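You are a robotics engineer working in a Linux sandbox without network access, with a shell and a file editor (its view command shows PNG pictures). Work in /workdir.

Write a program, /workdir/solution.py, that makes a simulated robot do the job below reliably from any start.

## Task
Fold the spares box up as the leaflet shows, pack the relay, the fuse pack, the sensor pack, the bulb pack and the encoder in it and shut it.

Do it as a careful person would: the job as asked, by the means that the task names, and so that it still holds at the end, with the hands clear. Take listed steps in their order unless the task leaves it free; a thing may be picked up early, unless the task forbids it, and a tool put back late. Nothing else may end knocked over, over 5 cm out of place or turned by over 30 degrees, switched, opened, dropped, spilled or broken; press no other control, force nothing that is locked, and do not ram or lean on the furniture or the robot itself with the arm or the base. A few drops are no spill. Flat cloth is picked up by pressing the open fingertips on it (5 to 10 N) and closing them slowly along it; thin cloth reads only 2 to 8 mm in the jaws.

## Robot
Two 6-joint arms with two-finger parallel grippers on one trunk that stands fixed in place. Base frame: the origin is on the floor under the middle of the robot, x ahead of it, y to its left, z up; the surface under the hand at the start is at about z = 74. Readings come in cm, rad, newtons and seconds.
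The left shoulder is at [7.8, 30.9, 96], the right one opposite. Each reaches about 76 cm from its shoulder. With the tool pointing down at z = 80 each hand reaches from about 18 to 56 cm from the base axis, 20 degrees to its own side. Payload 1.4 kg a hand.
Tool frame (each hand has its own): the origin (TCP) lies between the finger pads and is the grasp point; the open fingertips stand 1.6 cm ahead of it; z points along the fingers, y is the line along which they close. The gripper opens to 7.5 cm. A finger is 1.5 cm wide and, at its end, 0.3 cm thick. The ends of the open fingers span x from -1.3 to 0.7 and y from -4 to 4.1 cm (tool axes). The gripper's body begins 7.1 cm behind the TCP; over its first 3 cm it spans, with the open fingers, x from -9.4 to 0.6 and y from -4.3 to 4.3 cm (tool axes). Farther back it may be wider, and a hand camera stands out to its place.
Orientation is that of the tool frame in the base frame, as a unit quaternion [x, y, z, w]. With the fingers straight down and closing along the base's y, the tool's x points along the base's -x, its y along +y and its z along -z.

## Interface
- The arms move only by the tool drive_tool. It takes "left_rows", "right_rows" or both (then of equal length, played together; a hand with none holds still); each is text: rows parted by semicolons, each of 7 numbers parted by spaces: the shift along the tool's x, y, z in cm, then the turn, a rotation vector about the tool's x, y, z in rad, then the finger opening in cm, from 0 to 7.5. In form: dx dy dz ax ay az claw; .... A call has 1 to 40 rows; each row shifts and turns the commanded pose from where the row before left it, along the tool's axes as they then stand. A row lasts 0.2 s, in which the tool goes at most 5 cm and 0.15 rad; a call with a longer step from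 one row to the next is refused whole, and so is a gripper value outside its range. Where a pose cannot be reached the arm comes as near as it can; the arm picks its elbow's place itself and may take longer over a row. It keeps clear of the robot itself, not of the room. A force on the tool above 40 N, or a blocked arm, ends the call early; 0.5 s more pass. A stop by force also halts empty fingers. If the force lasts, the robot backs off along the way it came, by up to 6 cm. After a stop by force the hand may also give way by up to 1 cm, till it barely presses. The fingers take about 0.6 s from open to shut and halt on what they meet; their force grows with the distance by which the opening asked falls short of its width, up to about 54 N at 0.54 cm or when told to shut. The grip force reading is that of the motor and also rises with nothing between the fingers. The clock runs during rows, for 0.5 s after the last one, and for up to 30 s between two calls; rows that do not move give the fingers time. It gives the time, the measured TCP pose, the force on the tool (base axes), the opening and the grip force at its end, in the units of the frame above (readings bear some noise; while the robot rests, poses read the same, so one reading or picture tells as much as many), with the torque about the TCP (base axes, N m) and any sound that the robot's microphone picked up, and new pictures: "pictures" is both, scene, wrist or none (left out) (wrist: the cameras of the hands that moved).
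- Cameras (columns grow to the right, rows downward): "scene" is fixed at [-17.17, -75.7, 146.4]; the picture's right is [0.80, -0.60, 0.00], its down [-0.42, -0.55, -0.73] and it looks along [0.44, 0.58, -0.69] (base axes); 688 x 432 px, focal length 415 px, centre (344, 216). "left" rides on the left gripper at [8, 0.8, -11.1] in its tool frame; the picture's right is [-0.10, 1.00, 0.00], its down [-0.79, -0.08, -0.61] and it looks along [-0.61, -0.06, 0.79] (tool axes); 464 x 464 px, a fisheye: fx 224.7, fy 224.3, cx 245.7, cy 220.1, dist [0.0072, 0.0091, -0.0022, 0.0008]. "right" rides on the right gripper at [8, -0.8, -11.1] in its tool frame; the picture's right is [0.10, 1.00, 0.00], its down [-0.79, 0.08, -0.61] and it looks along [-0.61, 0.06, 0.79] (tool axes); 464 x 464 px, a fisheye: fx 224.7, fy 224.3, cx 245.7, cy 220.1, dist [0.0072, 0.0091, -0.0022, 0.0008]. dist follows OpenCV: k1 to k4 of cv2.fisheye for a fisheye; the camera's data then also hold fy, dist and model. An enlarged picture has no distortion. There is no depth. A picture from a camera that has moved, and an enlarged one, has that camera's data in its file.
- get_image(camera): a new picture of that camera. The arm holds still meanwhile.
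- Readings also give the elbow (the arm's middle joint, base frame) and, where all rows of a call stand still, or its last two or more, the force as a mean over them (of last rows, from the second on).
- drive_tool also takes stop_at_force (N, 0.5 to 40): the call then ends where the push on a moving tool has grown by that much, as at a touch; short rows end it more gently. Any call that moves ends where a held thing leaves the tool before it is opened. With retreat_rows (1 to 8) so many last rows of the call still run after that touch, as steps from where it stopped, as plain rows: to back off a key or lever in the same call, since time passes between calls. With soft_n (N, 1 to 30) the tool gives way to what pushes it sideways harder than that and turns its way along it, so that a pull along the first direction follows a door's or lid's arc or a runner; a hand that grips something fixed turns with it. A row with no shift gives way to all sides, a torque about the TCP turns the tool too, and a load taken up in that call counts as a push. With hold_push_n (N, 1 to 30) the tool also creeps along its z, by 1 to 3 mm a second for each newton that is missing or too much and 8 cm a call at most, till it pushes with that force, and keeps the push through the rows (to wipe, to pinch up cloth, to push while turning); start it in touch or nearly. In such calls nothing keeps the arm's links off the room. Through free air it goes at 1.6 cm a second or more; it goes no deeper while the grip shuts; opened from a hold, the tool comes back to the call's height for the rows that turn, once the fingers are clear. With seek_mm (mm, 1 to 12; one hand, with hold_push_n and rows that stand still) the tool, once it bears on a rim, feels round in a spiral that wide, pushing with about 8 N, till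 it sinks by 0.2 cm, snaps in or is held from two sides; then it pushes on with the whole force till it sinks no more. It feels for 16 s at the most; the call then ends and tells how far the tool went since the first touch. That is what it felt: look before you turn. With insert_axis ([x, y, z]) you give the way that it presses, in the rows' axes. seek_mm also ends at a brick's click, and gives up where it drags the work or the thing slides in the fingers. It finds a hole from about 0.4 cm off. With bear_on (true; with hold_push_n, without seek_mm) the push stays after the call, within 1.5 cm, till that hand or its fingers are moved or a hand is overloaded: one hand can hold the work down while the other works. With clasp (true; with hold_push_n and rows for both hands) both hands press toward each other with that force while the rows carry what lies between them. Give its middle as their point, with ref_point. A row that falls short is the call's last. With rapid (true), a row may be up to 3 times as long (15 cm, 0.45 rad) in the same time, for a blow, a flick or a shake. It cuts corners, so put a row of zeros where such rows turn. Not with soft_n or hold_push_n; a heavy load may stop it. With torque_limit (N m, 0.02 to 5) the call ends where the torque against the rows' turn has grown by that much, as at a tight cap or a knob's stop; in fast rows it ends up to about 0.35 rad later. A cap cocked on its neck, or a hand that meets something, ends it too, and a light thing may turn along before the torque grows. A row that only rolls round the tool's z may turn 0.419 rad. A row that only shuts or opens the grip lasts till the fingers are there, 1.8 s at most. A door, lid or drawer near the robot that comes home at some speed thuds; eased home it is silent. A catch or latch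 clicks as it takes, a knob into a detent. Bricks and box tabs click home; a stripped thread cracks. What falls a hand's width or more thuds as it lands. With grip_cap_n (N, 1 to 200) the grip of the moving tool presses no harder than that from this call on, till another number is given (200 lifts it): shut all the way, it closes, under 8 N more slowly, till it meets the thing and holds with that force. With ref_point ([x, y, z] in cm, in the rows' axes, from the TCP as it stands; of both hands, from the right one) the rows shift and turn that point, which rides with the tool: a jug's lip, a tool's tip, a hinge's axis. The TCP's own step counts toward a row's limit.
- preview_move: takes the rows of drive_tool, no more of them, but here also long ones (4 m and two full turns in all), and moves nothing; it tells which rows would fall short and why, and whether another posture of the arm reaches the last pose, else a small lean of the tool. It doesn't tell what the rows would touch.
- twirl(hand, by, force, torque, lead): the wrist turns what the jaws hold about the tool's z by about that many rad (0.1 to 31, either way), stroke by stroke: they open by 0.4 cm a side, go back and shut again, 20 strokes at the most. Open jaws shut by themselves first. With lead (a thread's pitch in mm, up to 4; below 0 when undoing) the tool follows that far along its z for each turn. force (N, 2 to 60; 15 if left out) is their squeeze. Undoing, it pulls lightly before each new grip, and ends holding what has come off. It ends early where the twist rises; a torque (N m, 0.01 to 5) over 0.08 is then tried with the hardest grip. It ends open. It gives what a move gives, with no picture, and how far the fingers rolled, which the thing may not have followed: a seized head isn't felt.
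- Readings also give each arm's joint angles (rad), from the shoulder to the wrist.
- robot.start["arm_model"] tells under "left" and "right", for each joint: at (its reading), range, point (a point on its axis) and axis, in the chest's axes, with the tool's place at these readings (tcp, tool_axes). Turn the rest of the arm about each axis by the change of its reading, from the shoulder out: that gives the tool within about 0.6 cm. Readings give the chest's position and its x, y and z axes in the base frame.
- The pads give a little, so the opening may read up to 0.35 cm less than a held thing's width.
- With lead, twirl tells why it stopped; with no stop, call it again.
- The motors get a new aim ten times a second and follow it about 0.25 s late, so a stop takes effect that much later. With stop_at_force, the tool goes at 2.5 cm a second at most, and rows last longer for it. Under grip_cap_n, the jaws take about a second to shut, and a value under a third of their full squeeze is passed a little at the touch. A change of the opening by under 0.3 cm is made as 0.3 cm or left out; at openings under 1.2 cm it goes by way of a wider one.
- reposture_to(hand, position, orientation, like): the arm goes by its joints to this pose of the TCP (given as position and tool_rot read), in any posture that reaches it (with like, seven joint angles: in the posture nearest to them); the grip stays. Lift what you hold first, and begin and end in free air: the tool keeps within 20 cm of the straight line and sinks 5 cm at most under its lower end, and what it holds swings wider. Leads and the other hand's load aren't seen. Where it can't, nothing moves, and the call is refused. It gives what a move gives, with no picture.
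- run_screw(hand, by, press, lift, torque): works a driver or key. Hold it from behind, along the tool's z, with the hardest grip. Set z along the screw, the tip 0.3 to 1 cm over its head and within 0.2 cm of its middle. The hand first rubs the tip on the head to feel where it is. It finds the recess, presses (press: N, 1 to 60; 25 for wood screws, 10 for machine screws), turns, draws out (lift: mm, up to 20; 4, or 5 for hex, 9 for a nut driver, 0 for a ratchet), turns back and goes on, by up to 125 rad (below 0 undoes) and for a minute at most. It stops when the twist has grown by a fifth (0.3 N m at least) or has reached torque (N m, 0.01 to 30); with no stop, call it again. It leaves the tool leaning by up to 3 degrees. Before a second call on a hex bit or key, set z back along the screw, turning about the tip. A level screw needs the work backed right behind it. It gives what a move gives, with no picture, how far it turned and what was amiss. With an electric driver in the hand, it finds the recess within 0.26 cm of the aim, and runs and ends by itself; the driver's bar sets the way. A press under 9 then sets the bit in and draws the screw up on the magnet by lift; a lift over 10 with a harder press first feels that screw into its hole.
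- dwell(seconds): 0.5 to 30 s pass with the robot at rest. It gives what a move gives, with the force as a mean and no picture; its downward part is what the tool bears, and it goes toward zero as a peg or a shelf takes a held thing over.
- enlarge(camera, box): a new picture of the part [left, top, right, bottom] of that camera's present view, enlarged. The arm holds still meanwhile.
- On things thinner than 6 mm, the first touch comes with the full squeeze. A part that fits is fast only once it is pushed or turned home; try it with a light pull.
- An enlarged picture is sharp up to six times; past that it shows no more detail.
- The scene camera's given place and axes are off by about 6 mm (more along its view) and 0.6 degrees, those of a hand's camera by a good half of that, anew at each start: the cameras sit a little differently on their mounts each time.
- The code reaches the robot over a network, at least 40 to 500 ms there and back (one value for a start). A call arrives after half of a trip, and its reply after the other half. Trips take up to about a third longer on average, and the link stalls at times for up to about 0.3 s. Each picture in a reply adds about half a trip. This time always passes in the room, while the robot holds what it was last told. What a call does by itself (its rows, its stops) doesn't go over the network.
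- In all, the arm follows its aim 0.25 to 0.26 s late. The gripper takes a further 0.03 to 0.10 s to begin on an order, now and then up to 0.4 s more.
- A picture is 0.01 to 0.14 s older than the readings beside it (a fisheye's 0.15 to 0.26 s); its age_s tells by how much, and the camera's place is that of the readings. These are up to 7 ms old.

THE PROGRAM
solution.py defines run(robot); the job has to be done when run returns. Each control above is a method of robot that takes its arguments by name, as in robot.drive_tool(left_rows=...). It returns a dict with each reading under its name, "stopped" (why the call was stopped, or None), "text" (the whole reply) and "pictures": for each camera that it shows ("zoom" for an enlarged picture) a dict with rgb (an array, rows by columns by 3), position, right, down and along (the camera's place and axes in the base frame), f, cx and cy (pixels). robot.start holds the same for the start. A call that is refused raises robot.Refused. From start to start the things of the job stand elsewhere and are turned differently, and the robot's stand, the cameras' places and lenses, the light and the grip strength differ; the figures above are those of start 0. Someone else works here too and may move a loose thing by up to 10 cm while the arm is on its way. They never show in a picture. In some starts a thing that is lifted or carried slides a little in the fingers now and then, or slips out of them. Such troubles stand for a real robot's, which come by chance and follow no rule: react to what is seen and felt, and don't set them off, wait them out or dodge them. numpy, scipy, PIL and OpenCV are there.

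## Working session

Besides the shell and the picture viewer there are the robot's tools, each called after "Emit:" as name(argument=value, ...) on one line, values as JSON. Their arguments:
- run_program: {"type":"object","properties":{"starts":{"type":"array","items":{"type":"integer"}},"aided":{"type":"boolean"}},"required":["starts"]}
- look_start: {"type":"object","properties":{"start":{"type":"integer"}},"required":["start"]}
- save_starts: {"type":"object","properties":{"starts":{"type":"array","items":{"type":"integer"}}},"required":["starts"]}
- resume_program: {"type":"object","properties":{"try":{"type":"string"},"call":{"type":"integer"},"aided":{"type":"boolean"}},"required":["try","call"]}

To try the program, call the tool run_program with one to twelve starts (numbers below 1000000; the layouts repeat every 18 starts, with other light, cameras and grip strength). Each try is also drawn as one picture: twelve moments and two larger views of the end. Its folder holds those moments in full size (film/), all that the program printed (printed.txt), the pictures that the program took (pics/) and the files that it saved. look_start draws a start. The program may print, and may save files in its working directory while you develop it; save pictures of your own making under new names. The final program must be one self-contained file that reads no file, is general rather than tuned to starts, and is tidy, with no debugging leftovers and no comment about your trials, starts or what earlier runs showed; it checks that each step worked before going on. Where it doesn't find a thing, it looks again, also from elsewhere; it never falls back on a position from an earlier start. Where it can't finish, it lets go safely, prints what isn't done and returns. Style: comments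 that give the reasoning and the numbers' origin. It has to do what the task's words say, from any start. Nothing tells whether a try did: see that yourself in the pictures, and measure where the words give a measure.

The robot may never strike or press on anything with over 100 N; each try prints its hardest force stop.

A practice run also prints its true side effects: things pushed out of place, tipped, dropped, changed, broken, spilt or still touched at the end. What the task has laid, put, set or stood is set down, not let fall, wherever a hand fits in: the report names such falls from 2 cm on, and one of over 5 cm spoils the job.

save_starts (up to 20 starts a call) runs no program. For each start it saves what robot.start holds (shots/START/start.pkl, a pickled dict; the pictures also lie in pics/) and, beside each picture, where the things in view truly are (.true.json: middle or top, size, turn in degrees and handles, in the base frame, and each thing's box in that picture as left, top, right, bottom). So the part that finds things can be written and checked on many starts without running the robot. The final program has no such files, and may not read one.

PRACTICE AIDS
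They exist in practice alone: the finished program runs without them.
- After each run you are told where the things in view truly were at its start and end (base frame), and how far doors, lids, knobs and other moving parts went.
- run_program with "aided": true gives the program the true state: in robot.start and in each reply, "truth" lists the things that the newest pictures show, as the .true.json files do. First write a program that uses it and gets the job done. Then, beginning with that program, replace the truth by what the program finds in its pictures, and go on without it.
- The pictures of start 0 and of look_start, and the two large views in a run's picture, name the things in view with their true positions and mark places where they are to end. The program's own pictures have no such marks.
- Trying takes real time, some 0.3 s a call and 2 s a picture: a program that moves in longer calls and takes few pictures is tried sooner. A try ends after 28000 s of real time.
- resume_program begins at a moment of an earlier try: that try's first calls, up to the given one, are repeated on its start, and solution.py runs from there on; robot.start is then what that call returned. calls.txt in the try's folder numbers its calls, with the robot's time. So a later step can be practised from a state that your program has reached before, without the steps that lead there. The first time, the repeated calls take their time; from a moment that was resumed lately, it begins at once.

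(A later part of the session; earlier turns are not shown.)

```bash
cd /workdir && wc -l src/*.py && cat build.sh && cat src/a_geom.py src/b_arm.py
```

```text
   109 src/a_geom.py
   120 src/b_arm.py
   111 src/c_box.py
   234 src/d_see.py
   124 src/e_room.py
   241 src/f_hands.py
    77 src/g_survey.py
   255 src/h_ways.py
   193 src/i_plan.py
   654 src/j_job.py
    14 src/k_main.py
  2132 total
#!/bin/bash
cd /workdir; cat src/*.py "$@" > solution.py; python3 -c "import ast;ast.parse(open('solution.py').read())"
import itertools
import re
from collections import Counter, namedtuple

import cv2
import numpy as np
from scipy import ndimage
from scipy.optimize import least_squares
from scipy.spatial import cKDTree
from scipy.spatial.distance import cdist
from scipy.spatial.transform import Rotation

# ---------------------------------------------------------------------------------------------------- geometry
# Lengths are in cm and angles in degrees, except joint angles (rad). Poses are 4 x 4 matrices, or stacks of them.
X, Y, Z = np.eye(3)
TABLE = 74.0
HANDS = ("left", "right")
OTHER = {"left": "right", "right": "left"}


class Failed(Exception):
    """A step that can't be done, with what is amiss."""


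def norm(v):
    return np.linalg.norm(v, axis=-1)


def unit(v):
    return np.asarray(v, float) / norm(v)[..., None]


def cos(deg):
    return np.cos(np.radians(deg))


def sin(deg):
    return np.sin(np.radians(deg))


def atan(y, x):
    return np.degrees(np.arctan2(y, x))


def turn(axis, deg):
    k = np.cross(np.eye(3), unit(axis)[..., None, :])
    deg = np.asarray(deg, float)[..., None, None]
    return np.eye(3) + sin(deg) * k + (1 - cos(deg)) * (k @ k)


def spin(rotvec):
    return Rotation.from_rotvec(rotvec).as_matrix()


def rotvec(R):
    return Rotation.from_matrix(R).as_rotvec()


def pose(R=np.eye(3), p=np.zeros(3)):
    T = np.zeros(np.broadcast_shapes(np.shape(R)[:-2], np.shape(p)[:-1]) + (4, 4))
    T[..., :3, :3], T[..., :3, 3], T[..., 3, 3] = R, p, 1
    return T


def rotate(R, v):
    return (R[..., :3, :3] @ np.asarray(v, float)[..., None])[..., 0]


def apply(T, p):
    return rotate(T, p) + T[..., :3, 3]


def inv(T):
    R = np.swapaxes(T[..., :3, :3], -1, -2)
    return pose(R, -rotate(R, T[..., :3, 3]))


def placed(R, at, point):
    """The pose with rotation R that puts its own `point` at `at`."""
    return pose(R, np.asarray(at, float) - rotate(R, point))


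def about(point, axis, deg):
    return placed(turn(axis, deg), point, point)


def blend(A, B, t):
    t = np.asarray(t, float)[..., None]
    return pose(A[:3, :3] @ spin(t * rotvec(A[:3, :3].T @ B[:3, :3])), A[:3, 3] + t * (B[:3, 3] - A[:3, 3]))


def frame(z, x):
    """The rotation with this z axis whose x axis is as near to `x` as can be."""
    z = unit(z)
    x = unit(x - z * (x * z).sum(-1, keepdims=True))
    return np.stack([x, np.cross(z, x), z + 0 * x], -1)


def raised(T, height):
    return pose(p=height * Z) @ T


def heading(T):
    return atan(T[..., 1, 0], T[..., 0, 0])


def wrapped(deg):
    return (deg + 180) % 360 - 180


# ---------------------------------------------------------------------------------------------------- the arms
TIP = np.array([0.0, 0.0, 1.6])        # middle of the fingertips' ends, in the tool frame
OPEN = 7.5
# Balls (x, y, z, radius; tool frame) that wrap a finger, with y counted from its pad, and the rest of the hand.
FINGER = np.array([[-.3, .15, .9, .6], [-.7, .5, -.9, 1.1], [-.7, 1, -3.4, 1.3], [-3.2, 1, -3.6, 1.3],
                   [-.8, 1.2, -6, 1.5], [-4.2, 1.2, -5.8, 1.5], [-8, 1.2, -5.6, 1.5]])
PALM = np.array([[-2, 2, -8.6, 2.7], [-2, -2, -8.6, 2.7], [-6.8, 2, -8.6, 2.7], [-6.8, -2, -8.6, 2.7],
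                 [-4.4, 0, -13, 3.2], [-4.4, 0, -17, 3.4], [8.3, 1.2, -11.4, 1.9], [8.3, -1.2, -11.4, 1.9], [3.5, 0, -12.3, 1]])
TIPS = 4                               # the first four balls are the fingers' ends, which are meant to touch things


class Arm:
    """Kinematics of one arm, both as its motors read and, after calibration, as it truly stands."""
    # Upper arm, forearm, wrist link, shoulder offset, the forearm's built-in bend and the TCP as seen from the
    # wrist's cross: all as they follow from the joint axes in robot.start["arm_model"].
    UPPER, FORE, LINK, OFFSET, BEND = 26.4, 25.22, 7.4, 2.0, 0.2403
    TCP = np.array([4.4, 0.0, 16.63])
    # N m per rad of each joint's servo: a push F needs the aim to lie J'F / stiffness beyond the contact.
    STIFFNESS = np.array([80.0, 80, 80, 10, 10, 10])
    LEAD = 12.5                        # the robot takes an arm that stays some 15 cm from its aim for blocked
    # Calibration: joint offsets, sag per cm of the hand's lever, shift and turn of the arm's foot and of the camera.
    # The spreads are what the robot's description allows (2 to 6 degrees at the hand, 3 mm at the camera).
    SPREAD = np.array([.04] * 6 + [0, 3e-4, 3e-4, 1.5e-3, 1e-3, 0] + [.3, .3, .5] + [.005] * 3 + [.35] * 3 + [.007] * 3) + 1e-9

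    def __init__(self, start, hand):
        model = start["arm_model"][hand]
        s = -1.0 if hand == "left" else 1.0
        self.sign, self.zero = np.array([s, 1, 1, 1, -s, s]), np.array([0, 0, 0, 0, np.pi / 2, 0])
        self.foot = np.array([*model["point"][0][:2], model["point"][1][2] + start["chest position"][2]])
        ends = np.array([self.joints(np.array(model["range"])[:, i]) for i in (0, 1)])
        self.low, self.high = ends.min(0), ends.max(0)
        self.mount = inv(self.read_pose(self.joints(start[hand + "_joint angles"]))) @ camera_pose(start["pictures"][hand])
        self.cal = np.zeros(24)

    def joints(self, reading):
        """The six real joints of a reading, whose third entry is always 0."""
        return (np.delete(np.asarray(reading, float), 2) - self.zero) * self.sign

    def chain(self, q):
        """The tool's pose, and a point and the axis of each joint."""
        q = np.moveaxis(np.asarray(q, float), -1, 0)[..., None]
        out, side = np.cos(q[0]) * X + np.sin(q[0]) * Y, np.cos(q[0]) * Y - np.sin(q[0]) * X
        way = lambda a: np.sin(a) * out + np.cos(a) * Z
        shoulder = self.foot + self.OFFSET * out
        elbow = shoulder + self.UPPER * way(q[1])
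        wrist = elbow + self.FORE * way(q[1] + q[2] - self.BEND)
        d, e = way(q[1] + q[2] + q[3]), way(q[1] + q[2] + q[3] + np.pi / 2)
        cross = wrist + self.LINK * d
        z, y = np.cos(q[4]) * d + np.sin(q[4]) * side, np.cos(q[4]) * side - np.sin(q[4]) * d
        R = np.stack([np.cos(q[5]) * e + np.sin(q[5]) * y, np.cos(q[5]) * y - np.sin(q[5]) * e, z], -1)
        return (pose(R, cross + R @ self.TCP), np.stack([self.foot + 0 * z, shoulder, elbow, wrist, cross, cross], -2),
                np.stack([Z + 0 * z, side, side, side, -e, z], -2))

    def read_pose(self, q):
        return self.chain(q)[0]

    def levers(self, q, point):
        """How far a point of the tool moves per rad of each joint."""
        T, points, axes = self.chain(q)
        return np.cross(axes, apply(T, point)[..., None, :] - points)

    def error(self, q):
        return self.cal[:6] + self.cal[6:12] * self.levers(q, PALM[4, :3])[..., 2]

    def shift(self):
        return placed(spin(self.cal[15:18]), self.foot + self.cal[12:15], self.foot)

    def true_pose(self, q):
        return self.shift() @ self.read_pose(q + self.error(q))

    def camera(self, q):
        return self.true_pose(q) @ self.mount @ pose(spin(self.cal[21:]), self.cal[18:21])

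    def solve(self, T):
        """The readings at which the tool truly stands at T (elbow up); out of reach, the elbow bends backward."""
        T = inv(self.shift()) @ T
        x, z = T[..., :3, 0], T[..., :3, 2]
        w = apply(T, -self.TCP) - self.foot
        yaw = np.arctan2(w[..., 1:2], w[..., :1])
        out, side = np.cos(yaw) * X + np.sin(yaw) * Y, np.cos(yaw) * Y - np.sin(yaw) * X
        dot = lambda a, b: (a * b).sum(-1, keepdims=True)
        swing, pitch = np.arcsin(np.clip(dot(z, side), -1, 1)), np.arctan2(dot(z, out), z[..., 2:]) % (2 * np.pi)
        d, e = np.sin(pitch) * out + np.cos(pitch) * Z, np.cos(pitch) * out - np.sin(pitch) * Z
        roll = np.arctan2(dot(x, np.cos(swing) * side - np.sin(swing) * d), dot(x, e))
        k = w - self.LINK * d - self.OFFSET * out
        c = (dot(k, k) - self.UPPER ** 2 - self.FORE ** 2) / (2 * self.UPPER * self.FORE)
        bend = np.where(c < 1, np.arccos(np.clip(c, -1, 1)), 1 - c)
        lift = np.arctan2(dot(k, out), k[..., 2:]) - np.arctan2(self.FORE * np.sin(bend), self.UPPER + self.FORE * np.cos(bend))
        q = np.concatenate([yaw, lift, bend + self.BEND, pitch - lift - bend - self.BEND, swing, roll], -1)
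        return q - self.error(q)

    def room(self, q):
        """Degrees left to the nearest joint stop; an elbow within 15 degrees of straight counts as at its stop."""
        return np.degrees(np.minimum(np.minimum(q - self.low, self.high - q).min(-1), q[..., 2] - self.BEND - .26))

    def give(self, q, force, point):
        """What to add to the aim so that this point of the tool pushes with this force, or as hard as LEAD allows."""
        levers = self.levers(q, point)
        lead = (levers * np.asarray(force)[..., None, :]).sum(-1) / 100 / self.STIFFNESS
        return lead / np.maximum(norm((levers * lead[..., None]).sum(-2)) / self.LEAD, 1)[..., None]

    def softness(self, q):
        """How far the aim lies from the fingertips for each newton that they push down with."""
        levers = self.levers(q, TIP)
        return norm((levers * levers[..., 2:] / 100 / self.STIFFNESS[:, None]).sum(-2))

    def balls(self, q, opening):
        """Centres and radii of balls that wrap the hand and the arm."""
        T, p, axes = self.chain(q + self.error(q))
        hand = np.vstack([np.stack([FINGER, FINGER * [1, -1, 1, 1]], 1).reshape(-1, 4), PALM])
        apart = np.r_[np.tile([.5, -.5], len(FINGER)), np.zeros(len(PALM))][:, None] * Y
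        local = hand[:, :3] + np.asarray(opening, float)[..., None, None] * apart
        shoulder, elbow, wrist, cross = (p[..., i, :] for i in range(1, 5))
        # The motor of the fifth joint stands out 6 cm along that joint's axis.
        arm = [cross + 6.3 * axes[..., 4, :], .4 * cross + .6 * wrist + 3.5 * axes[..., 4, :]]
        arm += [wrist + t * (elbow - wrist) for t in (0, .25, .5, .75, 1)] + [elbow + t * (shoulder - elbow) for t in (.3, .6)]
        centres = np.concatenate([apply(T[..., None, :, :], local), np.stack(arm, -2)], -2)
        return apply(self.shift(), centres), np.r_[hand[:, 3], 3.7, 3.2, 4, 4, 4, 4, 5, 4, 4]
```

```bash
cd /workdir && cat src/c_box.py src/d_see.py
```

```text
# ---------------------------------------------------------------------------------------------------- the box
# The blank, measured on pictures of it, in the box's own frame: x toward its right side, y toward the lid, z up from
# the middle of the card. Each panel: parent, a point on its crease, the crease's axis, and its outline when flat.
CARD = 0.3


def _mirrored(half):
    return half + [(-x, y) for x, y in half[::-1]]


PANELS = {
    "base": (None, (0, 0), X, _mirrored([(9.65, -8.16), (9.65, 8.16)])),
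    "front": ("base", (0, -8.16), -X, _mirrored([(9.8, -12.95), (9.8, -8.16)])),
    "top": ("front", (0, -12.95), -X, _mirrored([(9.4, -13.63), (9.4, -12.95)])),
    "inner": ("top", (0, -13.63), -X, _mirrored([(9.1, -18.3), (9.4, -13.63)])),
    "back": ("base", (0, 8.16), X, _mirrored([(9.65, 8.16), (9.65, 13.0)])),
    "lid": ("back", (0, 13.0), X, _mirrored([(9.25, 13.0), (9.25, 28.32)])),
    "flap": ("lid", (0, 28.32), X, _mirrored([(8.7, 28.32), (7.55, 32.3)])),
}
for _n, _s in (("right", 1), ("left", -1)):
    for _name, _parent, _point, _axis, _outline in (
            ("side", "base", (9.65, 0), -_s * Y, [(9.65, -7.82), (14.48, -7.82), (14.48, 7.82), (9.65, 7.82)]),
            ("front ear", _n + " side", (0, -7.82), -X,
             [(10, -13.75), (13.3, -13.75), (14.27, -11.75), (14.27, -7.82), (10, -7.82)]),
            ("back ear", _n + " side", (0, 7.82), X, [(10, 7.82), (14.27, 7.82), (14.27, 11.4), (13.3, 13.35), (10, 13.35)]),
            ("wing", "lid", (9.17, 0), -_s * Y,
             [(9.17, 13.65), (10, 13.85), (11.2, 14.8), (12.4, 16.4), (13.2, 18), (13.2, 26.15), (9.17, 27.7)]),
            ("tab", "inner", (0, -18.3), -X, [(3.8, -18.6), (6.85, -18.6), (7.05, -18.3), (3.6, -18.3)])):
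        PANELS[_n + " " + _name] = (_parent, (_s * _point[0], _point[1]), _axis, [(_s * x, y) for x, y in _outline][::_s])
NAMES = list(PANELS)
PARENT = [NAMES.index(p[0] or "base") for p in PANELS.values()]
PIVOT = np.array([(*p[1], 0) for p in PANELS.values()], float)
AXIS = np.array([p[2] for p in PANELS.values()])
OUTLINE = [np.array(p[3], np.float32) for p in PANELS.values()]
CARRIES = np.eye(len(NAMES), dtype=bool)            # [a, b]: panel b swings with the crease of panel a
for _k in range(len(NAMES) - 1, 0, -1):
    CARRIES[PARENT[_k]] |= CARRIES[_k]


def _inside(k, points):
    """How deep flat points lie inside the (convex) outline of panel k."""
    a = OUTLINE[k]
    along = unit(np.roll(a, -1, 0) - a)
    inward = np.c_[-along[:, 1], along[:, 0]]
    return (points[..., :2] @ inward.T - (a * inward).sum(1)).min(-1)


def _samples():
    """Points 0.6 cm apart round each panel (panel, place, outward normal, is it a cut edge), and some on its face."""
    rim, face = [], []
    for k, corners in enumerate(OUTLINE):
        for a, b in zip(corners, np.roll(corners, -1, 0)):
            count, normal = max(1, int(norm(b - a) / .6)), unit([b[1] - a[1], a[0] - b[0]])
            for p in a + (np.arange(count)[:, None] + .5) / count * (b - a):
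                joined = any(_inside(j, p + .05 * normal) > 0 for j in range(len(NAMES)) if k == PARENT[j] or j == PARENT[k])
                rim.append((k, *p, 0, *normal, 0, not joined))
        grid = np.stack(np.meshgrid(np.arange(-14.4, 15, 1.6), np.arange(-18, 33, 1.6)), -1).reshape(-1, 2)
        face += [(k, *p, 0) for p in np.vstack([grid[_inside(k, grid) > 0], corners])]
    rim, face = np.array(rim), np.array(face)
    return rim[:, 0].astype(int), rim[:, 1:4], rim[:, 4:7], rim[:, 7] > 0, face[:, 0].astype(int), face[:, 1:]


RIM_PANEL, RIM, RIM_NORMAL, RIM_CUT, FACE_PANEL, FACE = _samples()


class Box:
    """Where the box's base lies, and the angle of each crease (0 flat, 90 as in the finished box)."""

    def __init__(self, base, angles=None):
        self.base, self.angles = base, np.zeros(len(NAMES)) if angles is None else np.array(angles, float)

    def __getitem__(self, names):
        """The angle of a crease, or the sum for several that are parted by commas."""
        return sum(self.angles[NAMES.index(name)] for name in names.split(","))

    def bent(self, angles):
        return Box(self.base, [angles.get(n, a) for n, a in zip(NAMES, self.angles)])

    def moved(self, dx, dy, deg):
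        return Box(pose(p=(dx, dy, 0)) @ about(self.base[:3, 3], Z, deg) @ self.base, self.angles)

    def panels(self):
        """For each panel, the pose that takes its flat outline to where it is now."""
        T = about(PIVOT, AXIS, self.angles)
        T[0] = self.base
        for k in range(1, len(NAMES)):
            T[k] = T[PARENT[k]] @ T[k]
        return T

    def point(self, name, flat):
        return apply(self.panels()[NAMES.index(name)], flat)

    def cloud(self, without=()):
        keep = ~np.isin(FACE_PANEL, [NAMES.index(n) for n in without])
        return apply(self.panels()[FACE_PANEL[keep]], FACE[keep])

    def flat(self):
        """The same box with its base exactly level on the table."""
        return Box(pose(turn(Z, heading(self.base)), [*self.base[:2, 3], TABLE + CARD / 2]), self.angles)

    def hit(self, eye, rays, margin=0.0):
        """[panel, ray]: the distance at which the ray from `eye` meets the panel; infinite if it misses."""
        far = np.full((len(NAMES), len(rays)), np.inf)
        for k, T in enumerate(self.panels()):
            o, d = apply(inv(T), eye), rays @ T[:3, :3]
            t = -o[2] / np.where(abs(d[:, 2]) < 1e-6, 1e-6, d[:, 2])
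            met = (t > 0) & (_inside(k, o + t[:, None] * d) > -margin)
            far[k, met] = t[met]
        return far



# ---------------------------------------------------------------------------------------------------- pictures
def camera_pose(picture):
    u, _, v = np.linalg.svd(np.column_stack([picture["right"], picture["down"], picture["along"]]))
    return pose(u @ v, picture["position"])


def sample(image, px):
    px = np.asarray(px, np.float32)
    rows = px.reshape(-1, px.shape[-2], 2)
    return cv2.remap(image, rows[..., 0], rows[..., 1], cv2.INTER_LINEAR).reshape(px.shape[:-1] + image.shape[2:])


def filled(shape, polygons):
    mask = np.zeros(shape, np.float32)
    for corners in polygons:
        cv2.fillPoly(mask, [np.clip(corners * 8, -4e4, 4e4).round().astype(np.int32)], 1, shift=3)
    return mask


def warmth(rgb):
    """About +0.10 on card, -0.14 on the blue table and 0 on grey; the 60 keeps grain in the dark from counting."""
    return (rgb[..., 0] - rgb[..., 2]) / (rgb.sum(-1) + 60)


class View:
    """A picture with its camera, and with what its colours say about card and table."""

    def __init__(self, picture, T, centres, radii):
        """`centres` and `radii` are the balls that wrap the robot's arms."""
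        self.T = T
        self.focal = np.array([picture["f"], picture.get("fy", picture["f"])])
        self.centre = np.array([picture["cx"], picture["cy"]]) - .5
        self.lens = [*picture["dist"][::-1], 1] if picture.get("model") == "fisheye" else None
        rgb = cv2.GaussianBlur(np.asarray(picture["rgb"], np.float32), (0, 0), .7)
        table = warmth(rgb) < -.1
        if table.sum() > 1000:                       # the table's blue serves as the white balance
            rgb *= np.float32([78, 104, 133]) / np.median(rgb[table], 0)
        self.rgb, self.warm, self.light = rgb, warmth(rgb), rgb.mean(-1)
        self.green = (rgb[..., 1] - (rgb[..., 0] + rgb[..., 2]) / 2) / (rgb.sum(-1) + 60)
        arms = np.zeros(self.light.shape, np.uint8)
        for centre, px, radius in zip(apply(inv(T), centres), self.pixel(centres), radii):
            if centre[2] > 0 and norm(centre) > radius + 1:
                size = np.arcsin(min(radius / norm(centre), .9)) if self.lens else radius / centre[2]
                cv2.circle(arms, tuple(px.astype(int)), int(self.focal[0] * size), 1, -1)
        # Grey is floor or leaflet, unless an arm may be there; then it says nothing, like the fisheye's black corners.
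        self.blind = (arms > 0) & (abs(self.warm) < .06) | (self.light < 8)
        card = np.clip((self.warm - .03) / .03, 0, 1) * (self.warm < .22) * (self.light < 225)
        blue = np.clip((-self.warm - .05) / .04, 0, 1)
        self.evidence = (card - np.maximum(blue, .6 * (self.warm < .02)) * ~self.blind).astype(np.float32)
        # A cut edge shows its flutes as a dark line on the card.
        closed = cv2.morphologyEx(self.light, cv2.MORPH_CLOSE, np.ones((9, 9), np.uint8))
        amid = cv2.blur(card.astype(np.float32), (11, 11))
        self.line = cv2.GaussianBlur(np.clip(1 - self.light / (closed + 1), 0, .5) * (amid > .7), (0, 0), 1.3)
        # At a panel's edge the colour steps by some 5 % a pixel; on bare card it changes by 1 %.
        slope = norm(np.stack([*np.gradient(np.log(self.light + 10)), *np.gradient(3 * self.warm)], -1))
        free = cv2.dilate(self.blind.astype(np.uint8), np.ones((5, 5))) == 0
        self.step = cv2.GaussianBlur((np.minimum(slope, .08) - .025) * (amid > .25) * free, (0, 0), 1.5)

    def pixel(self, points, T=None):
        d = apply(inv(self.T if T is None else T), points)
        if self.lens is None:
            return self.centre + self.focal * d[..., :2] / np.maximum(d[..., 2:], 1e-2)
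        r = norm(d[..., :2])[..., None] + 1e-9
        angle = np.arctan2(r, d[..., 2:])
        return self.centre + self.focal * d[..., :2] / r * angle * np.polyval(self.lens, angle ** 2)

    def ray(self, px):
        m = (np.asarray(px, float) - self.centre) / self.focal
        depth = np.ones_like(m[..., :1])
        if self.lens is not None:
            angle = r = norm(m)[..., None] + 1e-9
            for _ in range(5):
                angle = r / np.polyval(self.lens, angle ** 2)
            m, depth = m / r * np.sin(angle), np.cos(angle)
        return rotate(self.T, unit(np.concatenate([m, depth], -1)))

    def at_height(self, rays, z):
        return self.T[:3, 3] + rays * (z - self.T[2, 3]) / np.minimum(rays[..., 2:], -1e-3)

    def edges(self, box):
        """The box's rim points that are not hidden by it: their numbers, flat places, normals in the picture and
        lengths in pixels, whether they have the background behind them, and whether they show a raised cut edge."""
        T = box.panels()[RIM_PANEL]
        p, out, up = apply(T, RIM), rotate(T, RIM_NORMAL), T[:, :3, 2]
        eye = self.T[:3, 3]
        px = self.pixel(p)
        along = self.pixel(p + .05 * np.cross(up, out)) - px
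        n = unit(np.c_[along[:, 1], -along[:, 0]] + 1e-9)
        n *= np.sign(((self.pixel(p + .05 * out) - px) * n).sum(1) + 1e-9)[:, None]
        # Of the card's two faces, the one that reaches farther out in the picture makes the outline.
        face = np.sign(((self.pixel(p + .05 * up) - px) * n).sum(1)) * CARD / 2
        outer = self.pixel(p + face[:, None] * up)
        far = box.hit(eye, unit(p - eye))
        far[RIM_PANEL, np.arange(len(p))] = np.inf
        shown = np.flatnonzero(far.min(0) > norm(p - eye) - .5)
        clear = np.all([np.isinf(box.hit(eye, self.ray(outer + k * n), .1)).all(0) for k in (3.5, 7)], 0)
        line = ~clear & RIM_CUT & ((unit(eye - p) * out).sum(1) > .25) & (apply(inv(box.base), p)[:, 2] > 1)
        flat = RIM + (face * ~line)[:, None] * Z
        return shown, flat[shown], n[shown], norm(along)[shown] * .6 / .05, clear[shown], line[shown]

    def agreement(self, box, inner=False):
        """Card-coloured pixels inside the box's outline less the table-coloured ones; with `inner`, also the steps
        of light along its cut edges, a full one weighing as much as a band of card 9 pixels wide."""
        px = self.pixel(apply(box.panels()[RIM_PANEL], RIM))
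        mask = filled(self.light.shape, [px[RIM_PANEL == k] for k in range(len(NAMES))])
        score = cv2.sumElems(self.evidence * mask)[0]
        if inner:
            index, _, _, length, _, _ = self.edges(box)
            score += 150 * (sample(self.step, px[index]) * length)[RIM_CUT[index]].sum()
        return score

    def match(self, box, reach):
        """For each expected edge point, the pixel of the likeliest real edge within `reach` pixels across it."""
        index, flat, n, _, clear, line = self.edges(box)
        px = self.pixel(apply(box.panels()[RIM_PANEL[index]], flat))
        keep = (clear | line) & (sample(self.light, px) > 8)
        index, flat, n, line, px = index[keep], flat[keep], n[keep], line[keep], px[keep]
        if len(index) < 10:
            return index[:0], flat[:0], n[:0], n[:0], 0
        steps = np.arange(-reach - 3, reach + 3.01, .5)
        path = px[:, None] + steps[:, None] * n[:, None]
        warm, evidence, dark = sample(self.warm, path), sample(self.evidence, path), sample(self.line, path)
        border = (warm[:, 4:-8] - warm[:, 8:-4]) * (evidence[:, :-12] > .3) * (evidence[:, 12:] < -.3)
        strength = np.where(line[:, None], dark[:, 6:-6] - .04, border) * np.exp(-.3 * (steps[6:-6] / reach) ** 2)
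        best = strength.argmax(1)
        rows, mid = np.arange(len(best)), np.clip(best, 1, strength.shape[1] - 2)
        before, peak, after = (strength[rows, mid + k] for k in (-1, 0, 1))
        offset = steps[6:-6][best] + .5 * np.clip(.5 * (before - after) / np.minimum(before - 2 * peak + after, -1e-6), -.5, .5)
        found = (peak > .04) & (best == mid)
        # An outline point counts as refuted where the picture shows only card, or only table, on both sides of it.
        inner, outer = evidence[:, len(steps) // 2 - 6], evidence[:, len(steps) // 2 + 6]
        refuted = ~line & ~found & ((inner < -.5) | (outer > .5))
        return index[found], flat[found], n[found], (px + offset[:, None] * n)[found], refuted.sum()


def shifted(view, box, slack, unknown):
    """The box moved by up to `slack` cm, and by 4 degrees for each of them, to where its outline has card inside it
    and table outside. Panels that swing with the `unknown` creases are left out."""
    known = ~CARRIES[[NAMES.index(n) for n in unknown]].any(0)
    steps = np.array(list(itertools.product(np.linspace(-1, 1, 11), repeat=3)))
    while slack > .6:
        index, flat, n, _, clear, _ = view.edges(box)
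        use = clear & known[RIM_PANEL[index]]
        if use.sum() < 20:
            break
        p = apply(box.panels()[RIM_PANEL[index]], flat)[use][::2]
        across = unit(view.ray(view.pixel(p) + n[use][::2]) - view.ray(view.pixel(p))) * max(slack / 5, .3)
        moves = placed(turn(Z, 4 * slack * steps[:, 2]), box.base[:3, 3] + slack * steps * [1, 1, 0], box.base[:3, 3])
        inner, outer = (sample(view.evidence, view.pixel(apply(moves[:, None], p + s * across))) for s in (-1, 1))
        # Of places that fit alike, the nearest is taken.
        score = (np.minimum(inner, -outer) + .3 * (inner - outer)).sum(1) - 2 * norm(steps) ** 2
        box, slack = Box(moves[score.argmax()] @ box.base, box.angles), slack / 3
    return box


def swung(view, box, ranges, step):
    """The box with each of the creases, in turn, at the angle in its range that fits best. A key of `ranges` may name
    several creases, parted by commas, that bend alike."""
    for names, (low, high) in ranges.items():
        tries = [box.bent(dict.fromkeys(names.split(","), a)) for a in np.linspace(low, high, int((high - low) / step) + 2)]
        box = max(tries, key=lambda b: view.agreement(b, True))
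    return box


def search(view, box, slack, ranges):
    """Coarse fit of the box's place and of the angles in `ranges`."""
    box = shifted(view, box, slack, [n for names in ranges for n in names.split(",")])
    if len(ranges) == 2:                   # two creases may hide each other's error, so all their pairs are tried
        grids = [[dict.fromkeys(names.split(","), a) for a in np.linspace(*ends, 9)] for names, ends in ranges.items()]
        box = max((box.bent({**a, **b}) for a, b in itertools.product(*grids)), key=view.agreement)
    box = swung(view, box, ranges, 4)
    for step in (.4, .2):
        for _ in range(8):
            best = max([box] + [box.moved(*(s * step * e * [1, 1, 3])) for e in np.eye(3) for s in (1, -1)], key=view.agreement)
            if best is box:
                break
            box = best
    near = lambda angle, low, high: (max(low, angle - 9), min(high, angle + 9))
    return swung(view, box, {names: near(box[names.split(",")[0]], *ends) for names, ends in ranges.items()}, 2.5)


def refine(view, box, lift, spread, reaches=(10, 6, 4, 3)):
    """Fine fit to the edges. `lift` (cm) and `spread` (degrees, for each crease) say how far the box may seem to be
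    off the table and its creases off their known angles. Returns the box, the edge points that agree with it and
    the number that don't."""
    known = box.angles
    weight = 1 / np.r_[5, 5, lift, lift * 2, lift * 2, 15, spread[1:]] ** 2
    for reach in reaches:
        index, flat, n, seen, refuted = view.match(box, reach)
        if len(index) < 15:
            return box, None, refuted
        for _ in range(3):
            T = box.panels()
            p = apply(T[RIM_PANEL[index]], flat)
            miss = ((view.pixel(p) - seen) * n).sum(1)
            slope = np.stack([((view.pixel(p + .01 * e) - seen) * n).sum(1) - miss for e in np.eye(3)], 1) / .01
            axes = np.vstack([np.eye(3), rotate(T, AXIS)[1:]])
            pivots = np.vstack([np.tile(T[0, :3, 3], (3, 1)), apply(T, PIVOT)[1:]])
            swings = (np.cross(axes, p[:, None] - pivots) * slope[:, None]).sum(-1) * np.radians(1)
            J = np.c_[slope, swings * np.vstack([np.ones((3, len(p))), CARRIES[1:, RIM_PANEL[index]]]).T]
            # Neighbouring points share their errors, so each counts as good to 2 pixels only.
            w = .25 / (1 + (3 * miss / reach) ** 2) ** 2
            off = np.r_[0, 0, T[0, 2, 3] - TABLE - CARD / 2, np.degrees([-T[0, 1, 2], T[0, 0, 2]]), 0, (box.angles - known)[1:]]
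            x = -np.linalg.solve(J.T @ (J * w[:, None]) + np.diag(weight), J.T @ (w * miss) + weight * off)
            box = Box(pose(spin(np.radians(x[3:6])) @ T[0, :3, :3], T[0, :3, 3] + x[:3]), box.angles + np.r_[0, x[6:]])
    good = abs(miss) < 1.5
    return box, (index[good], flat[good], n[good], seen[good]), refuted + (~good).sum()


# The table is mapped in cells of 0.5 cm, over all that the arms can reach.
CELL, CORNER = 0.5, np.array([-10.0, -90.0])
GRID = np.stack([*np.meshgrid(*(c + CELL * np.arange(n) for c, n in zip(CORNER, (220, 320))), indexing="ij"),
                 np.full((220, 320), TABLE)], -1)


def lookup(field, points):
    cell = np.clip(np.round((points[..., :2] - CORNER) / CELL).astype(int), 0, np.array(field.shape) - 1)
    return field[cell[..., 0], cell[..., 1]]


def find_blank(views):
    """The flat blank: where its shape covers the most card and the least table, tried every cm and 4 degrees."""
    seen = sum(sample(v.evidence, v.pixel(GRID[::2, ::2])) for v in views).astype(np.float32)
    best = -np.inf
    for yaw in range(0, 360, 4):
        shape = filled((73, 73), [(corners @ turn(Z, yaw)[:2, :2].T + 36)[:, ::-1] for corners in OUTLINE])
        # Card just outside the outline speaks against a place, too.
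        score = cv2.filter2D(seen, -1, 2 * shape - cv2.dilate(shape, np.ones((5, 5))), borderType=cv2.BORDER_CONSTANT)
        cell = np.unravel_index(score.argmax(), score.shape)
        if score[cell] > best:
            best, box = score[cell], Box(pose(turn(Z, yaw), GRID[::2, ::2][cell] + CARD / 2 * Z))
    return box, best
```

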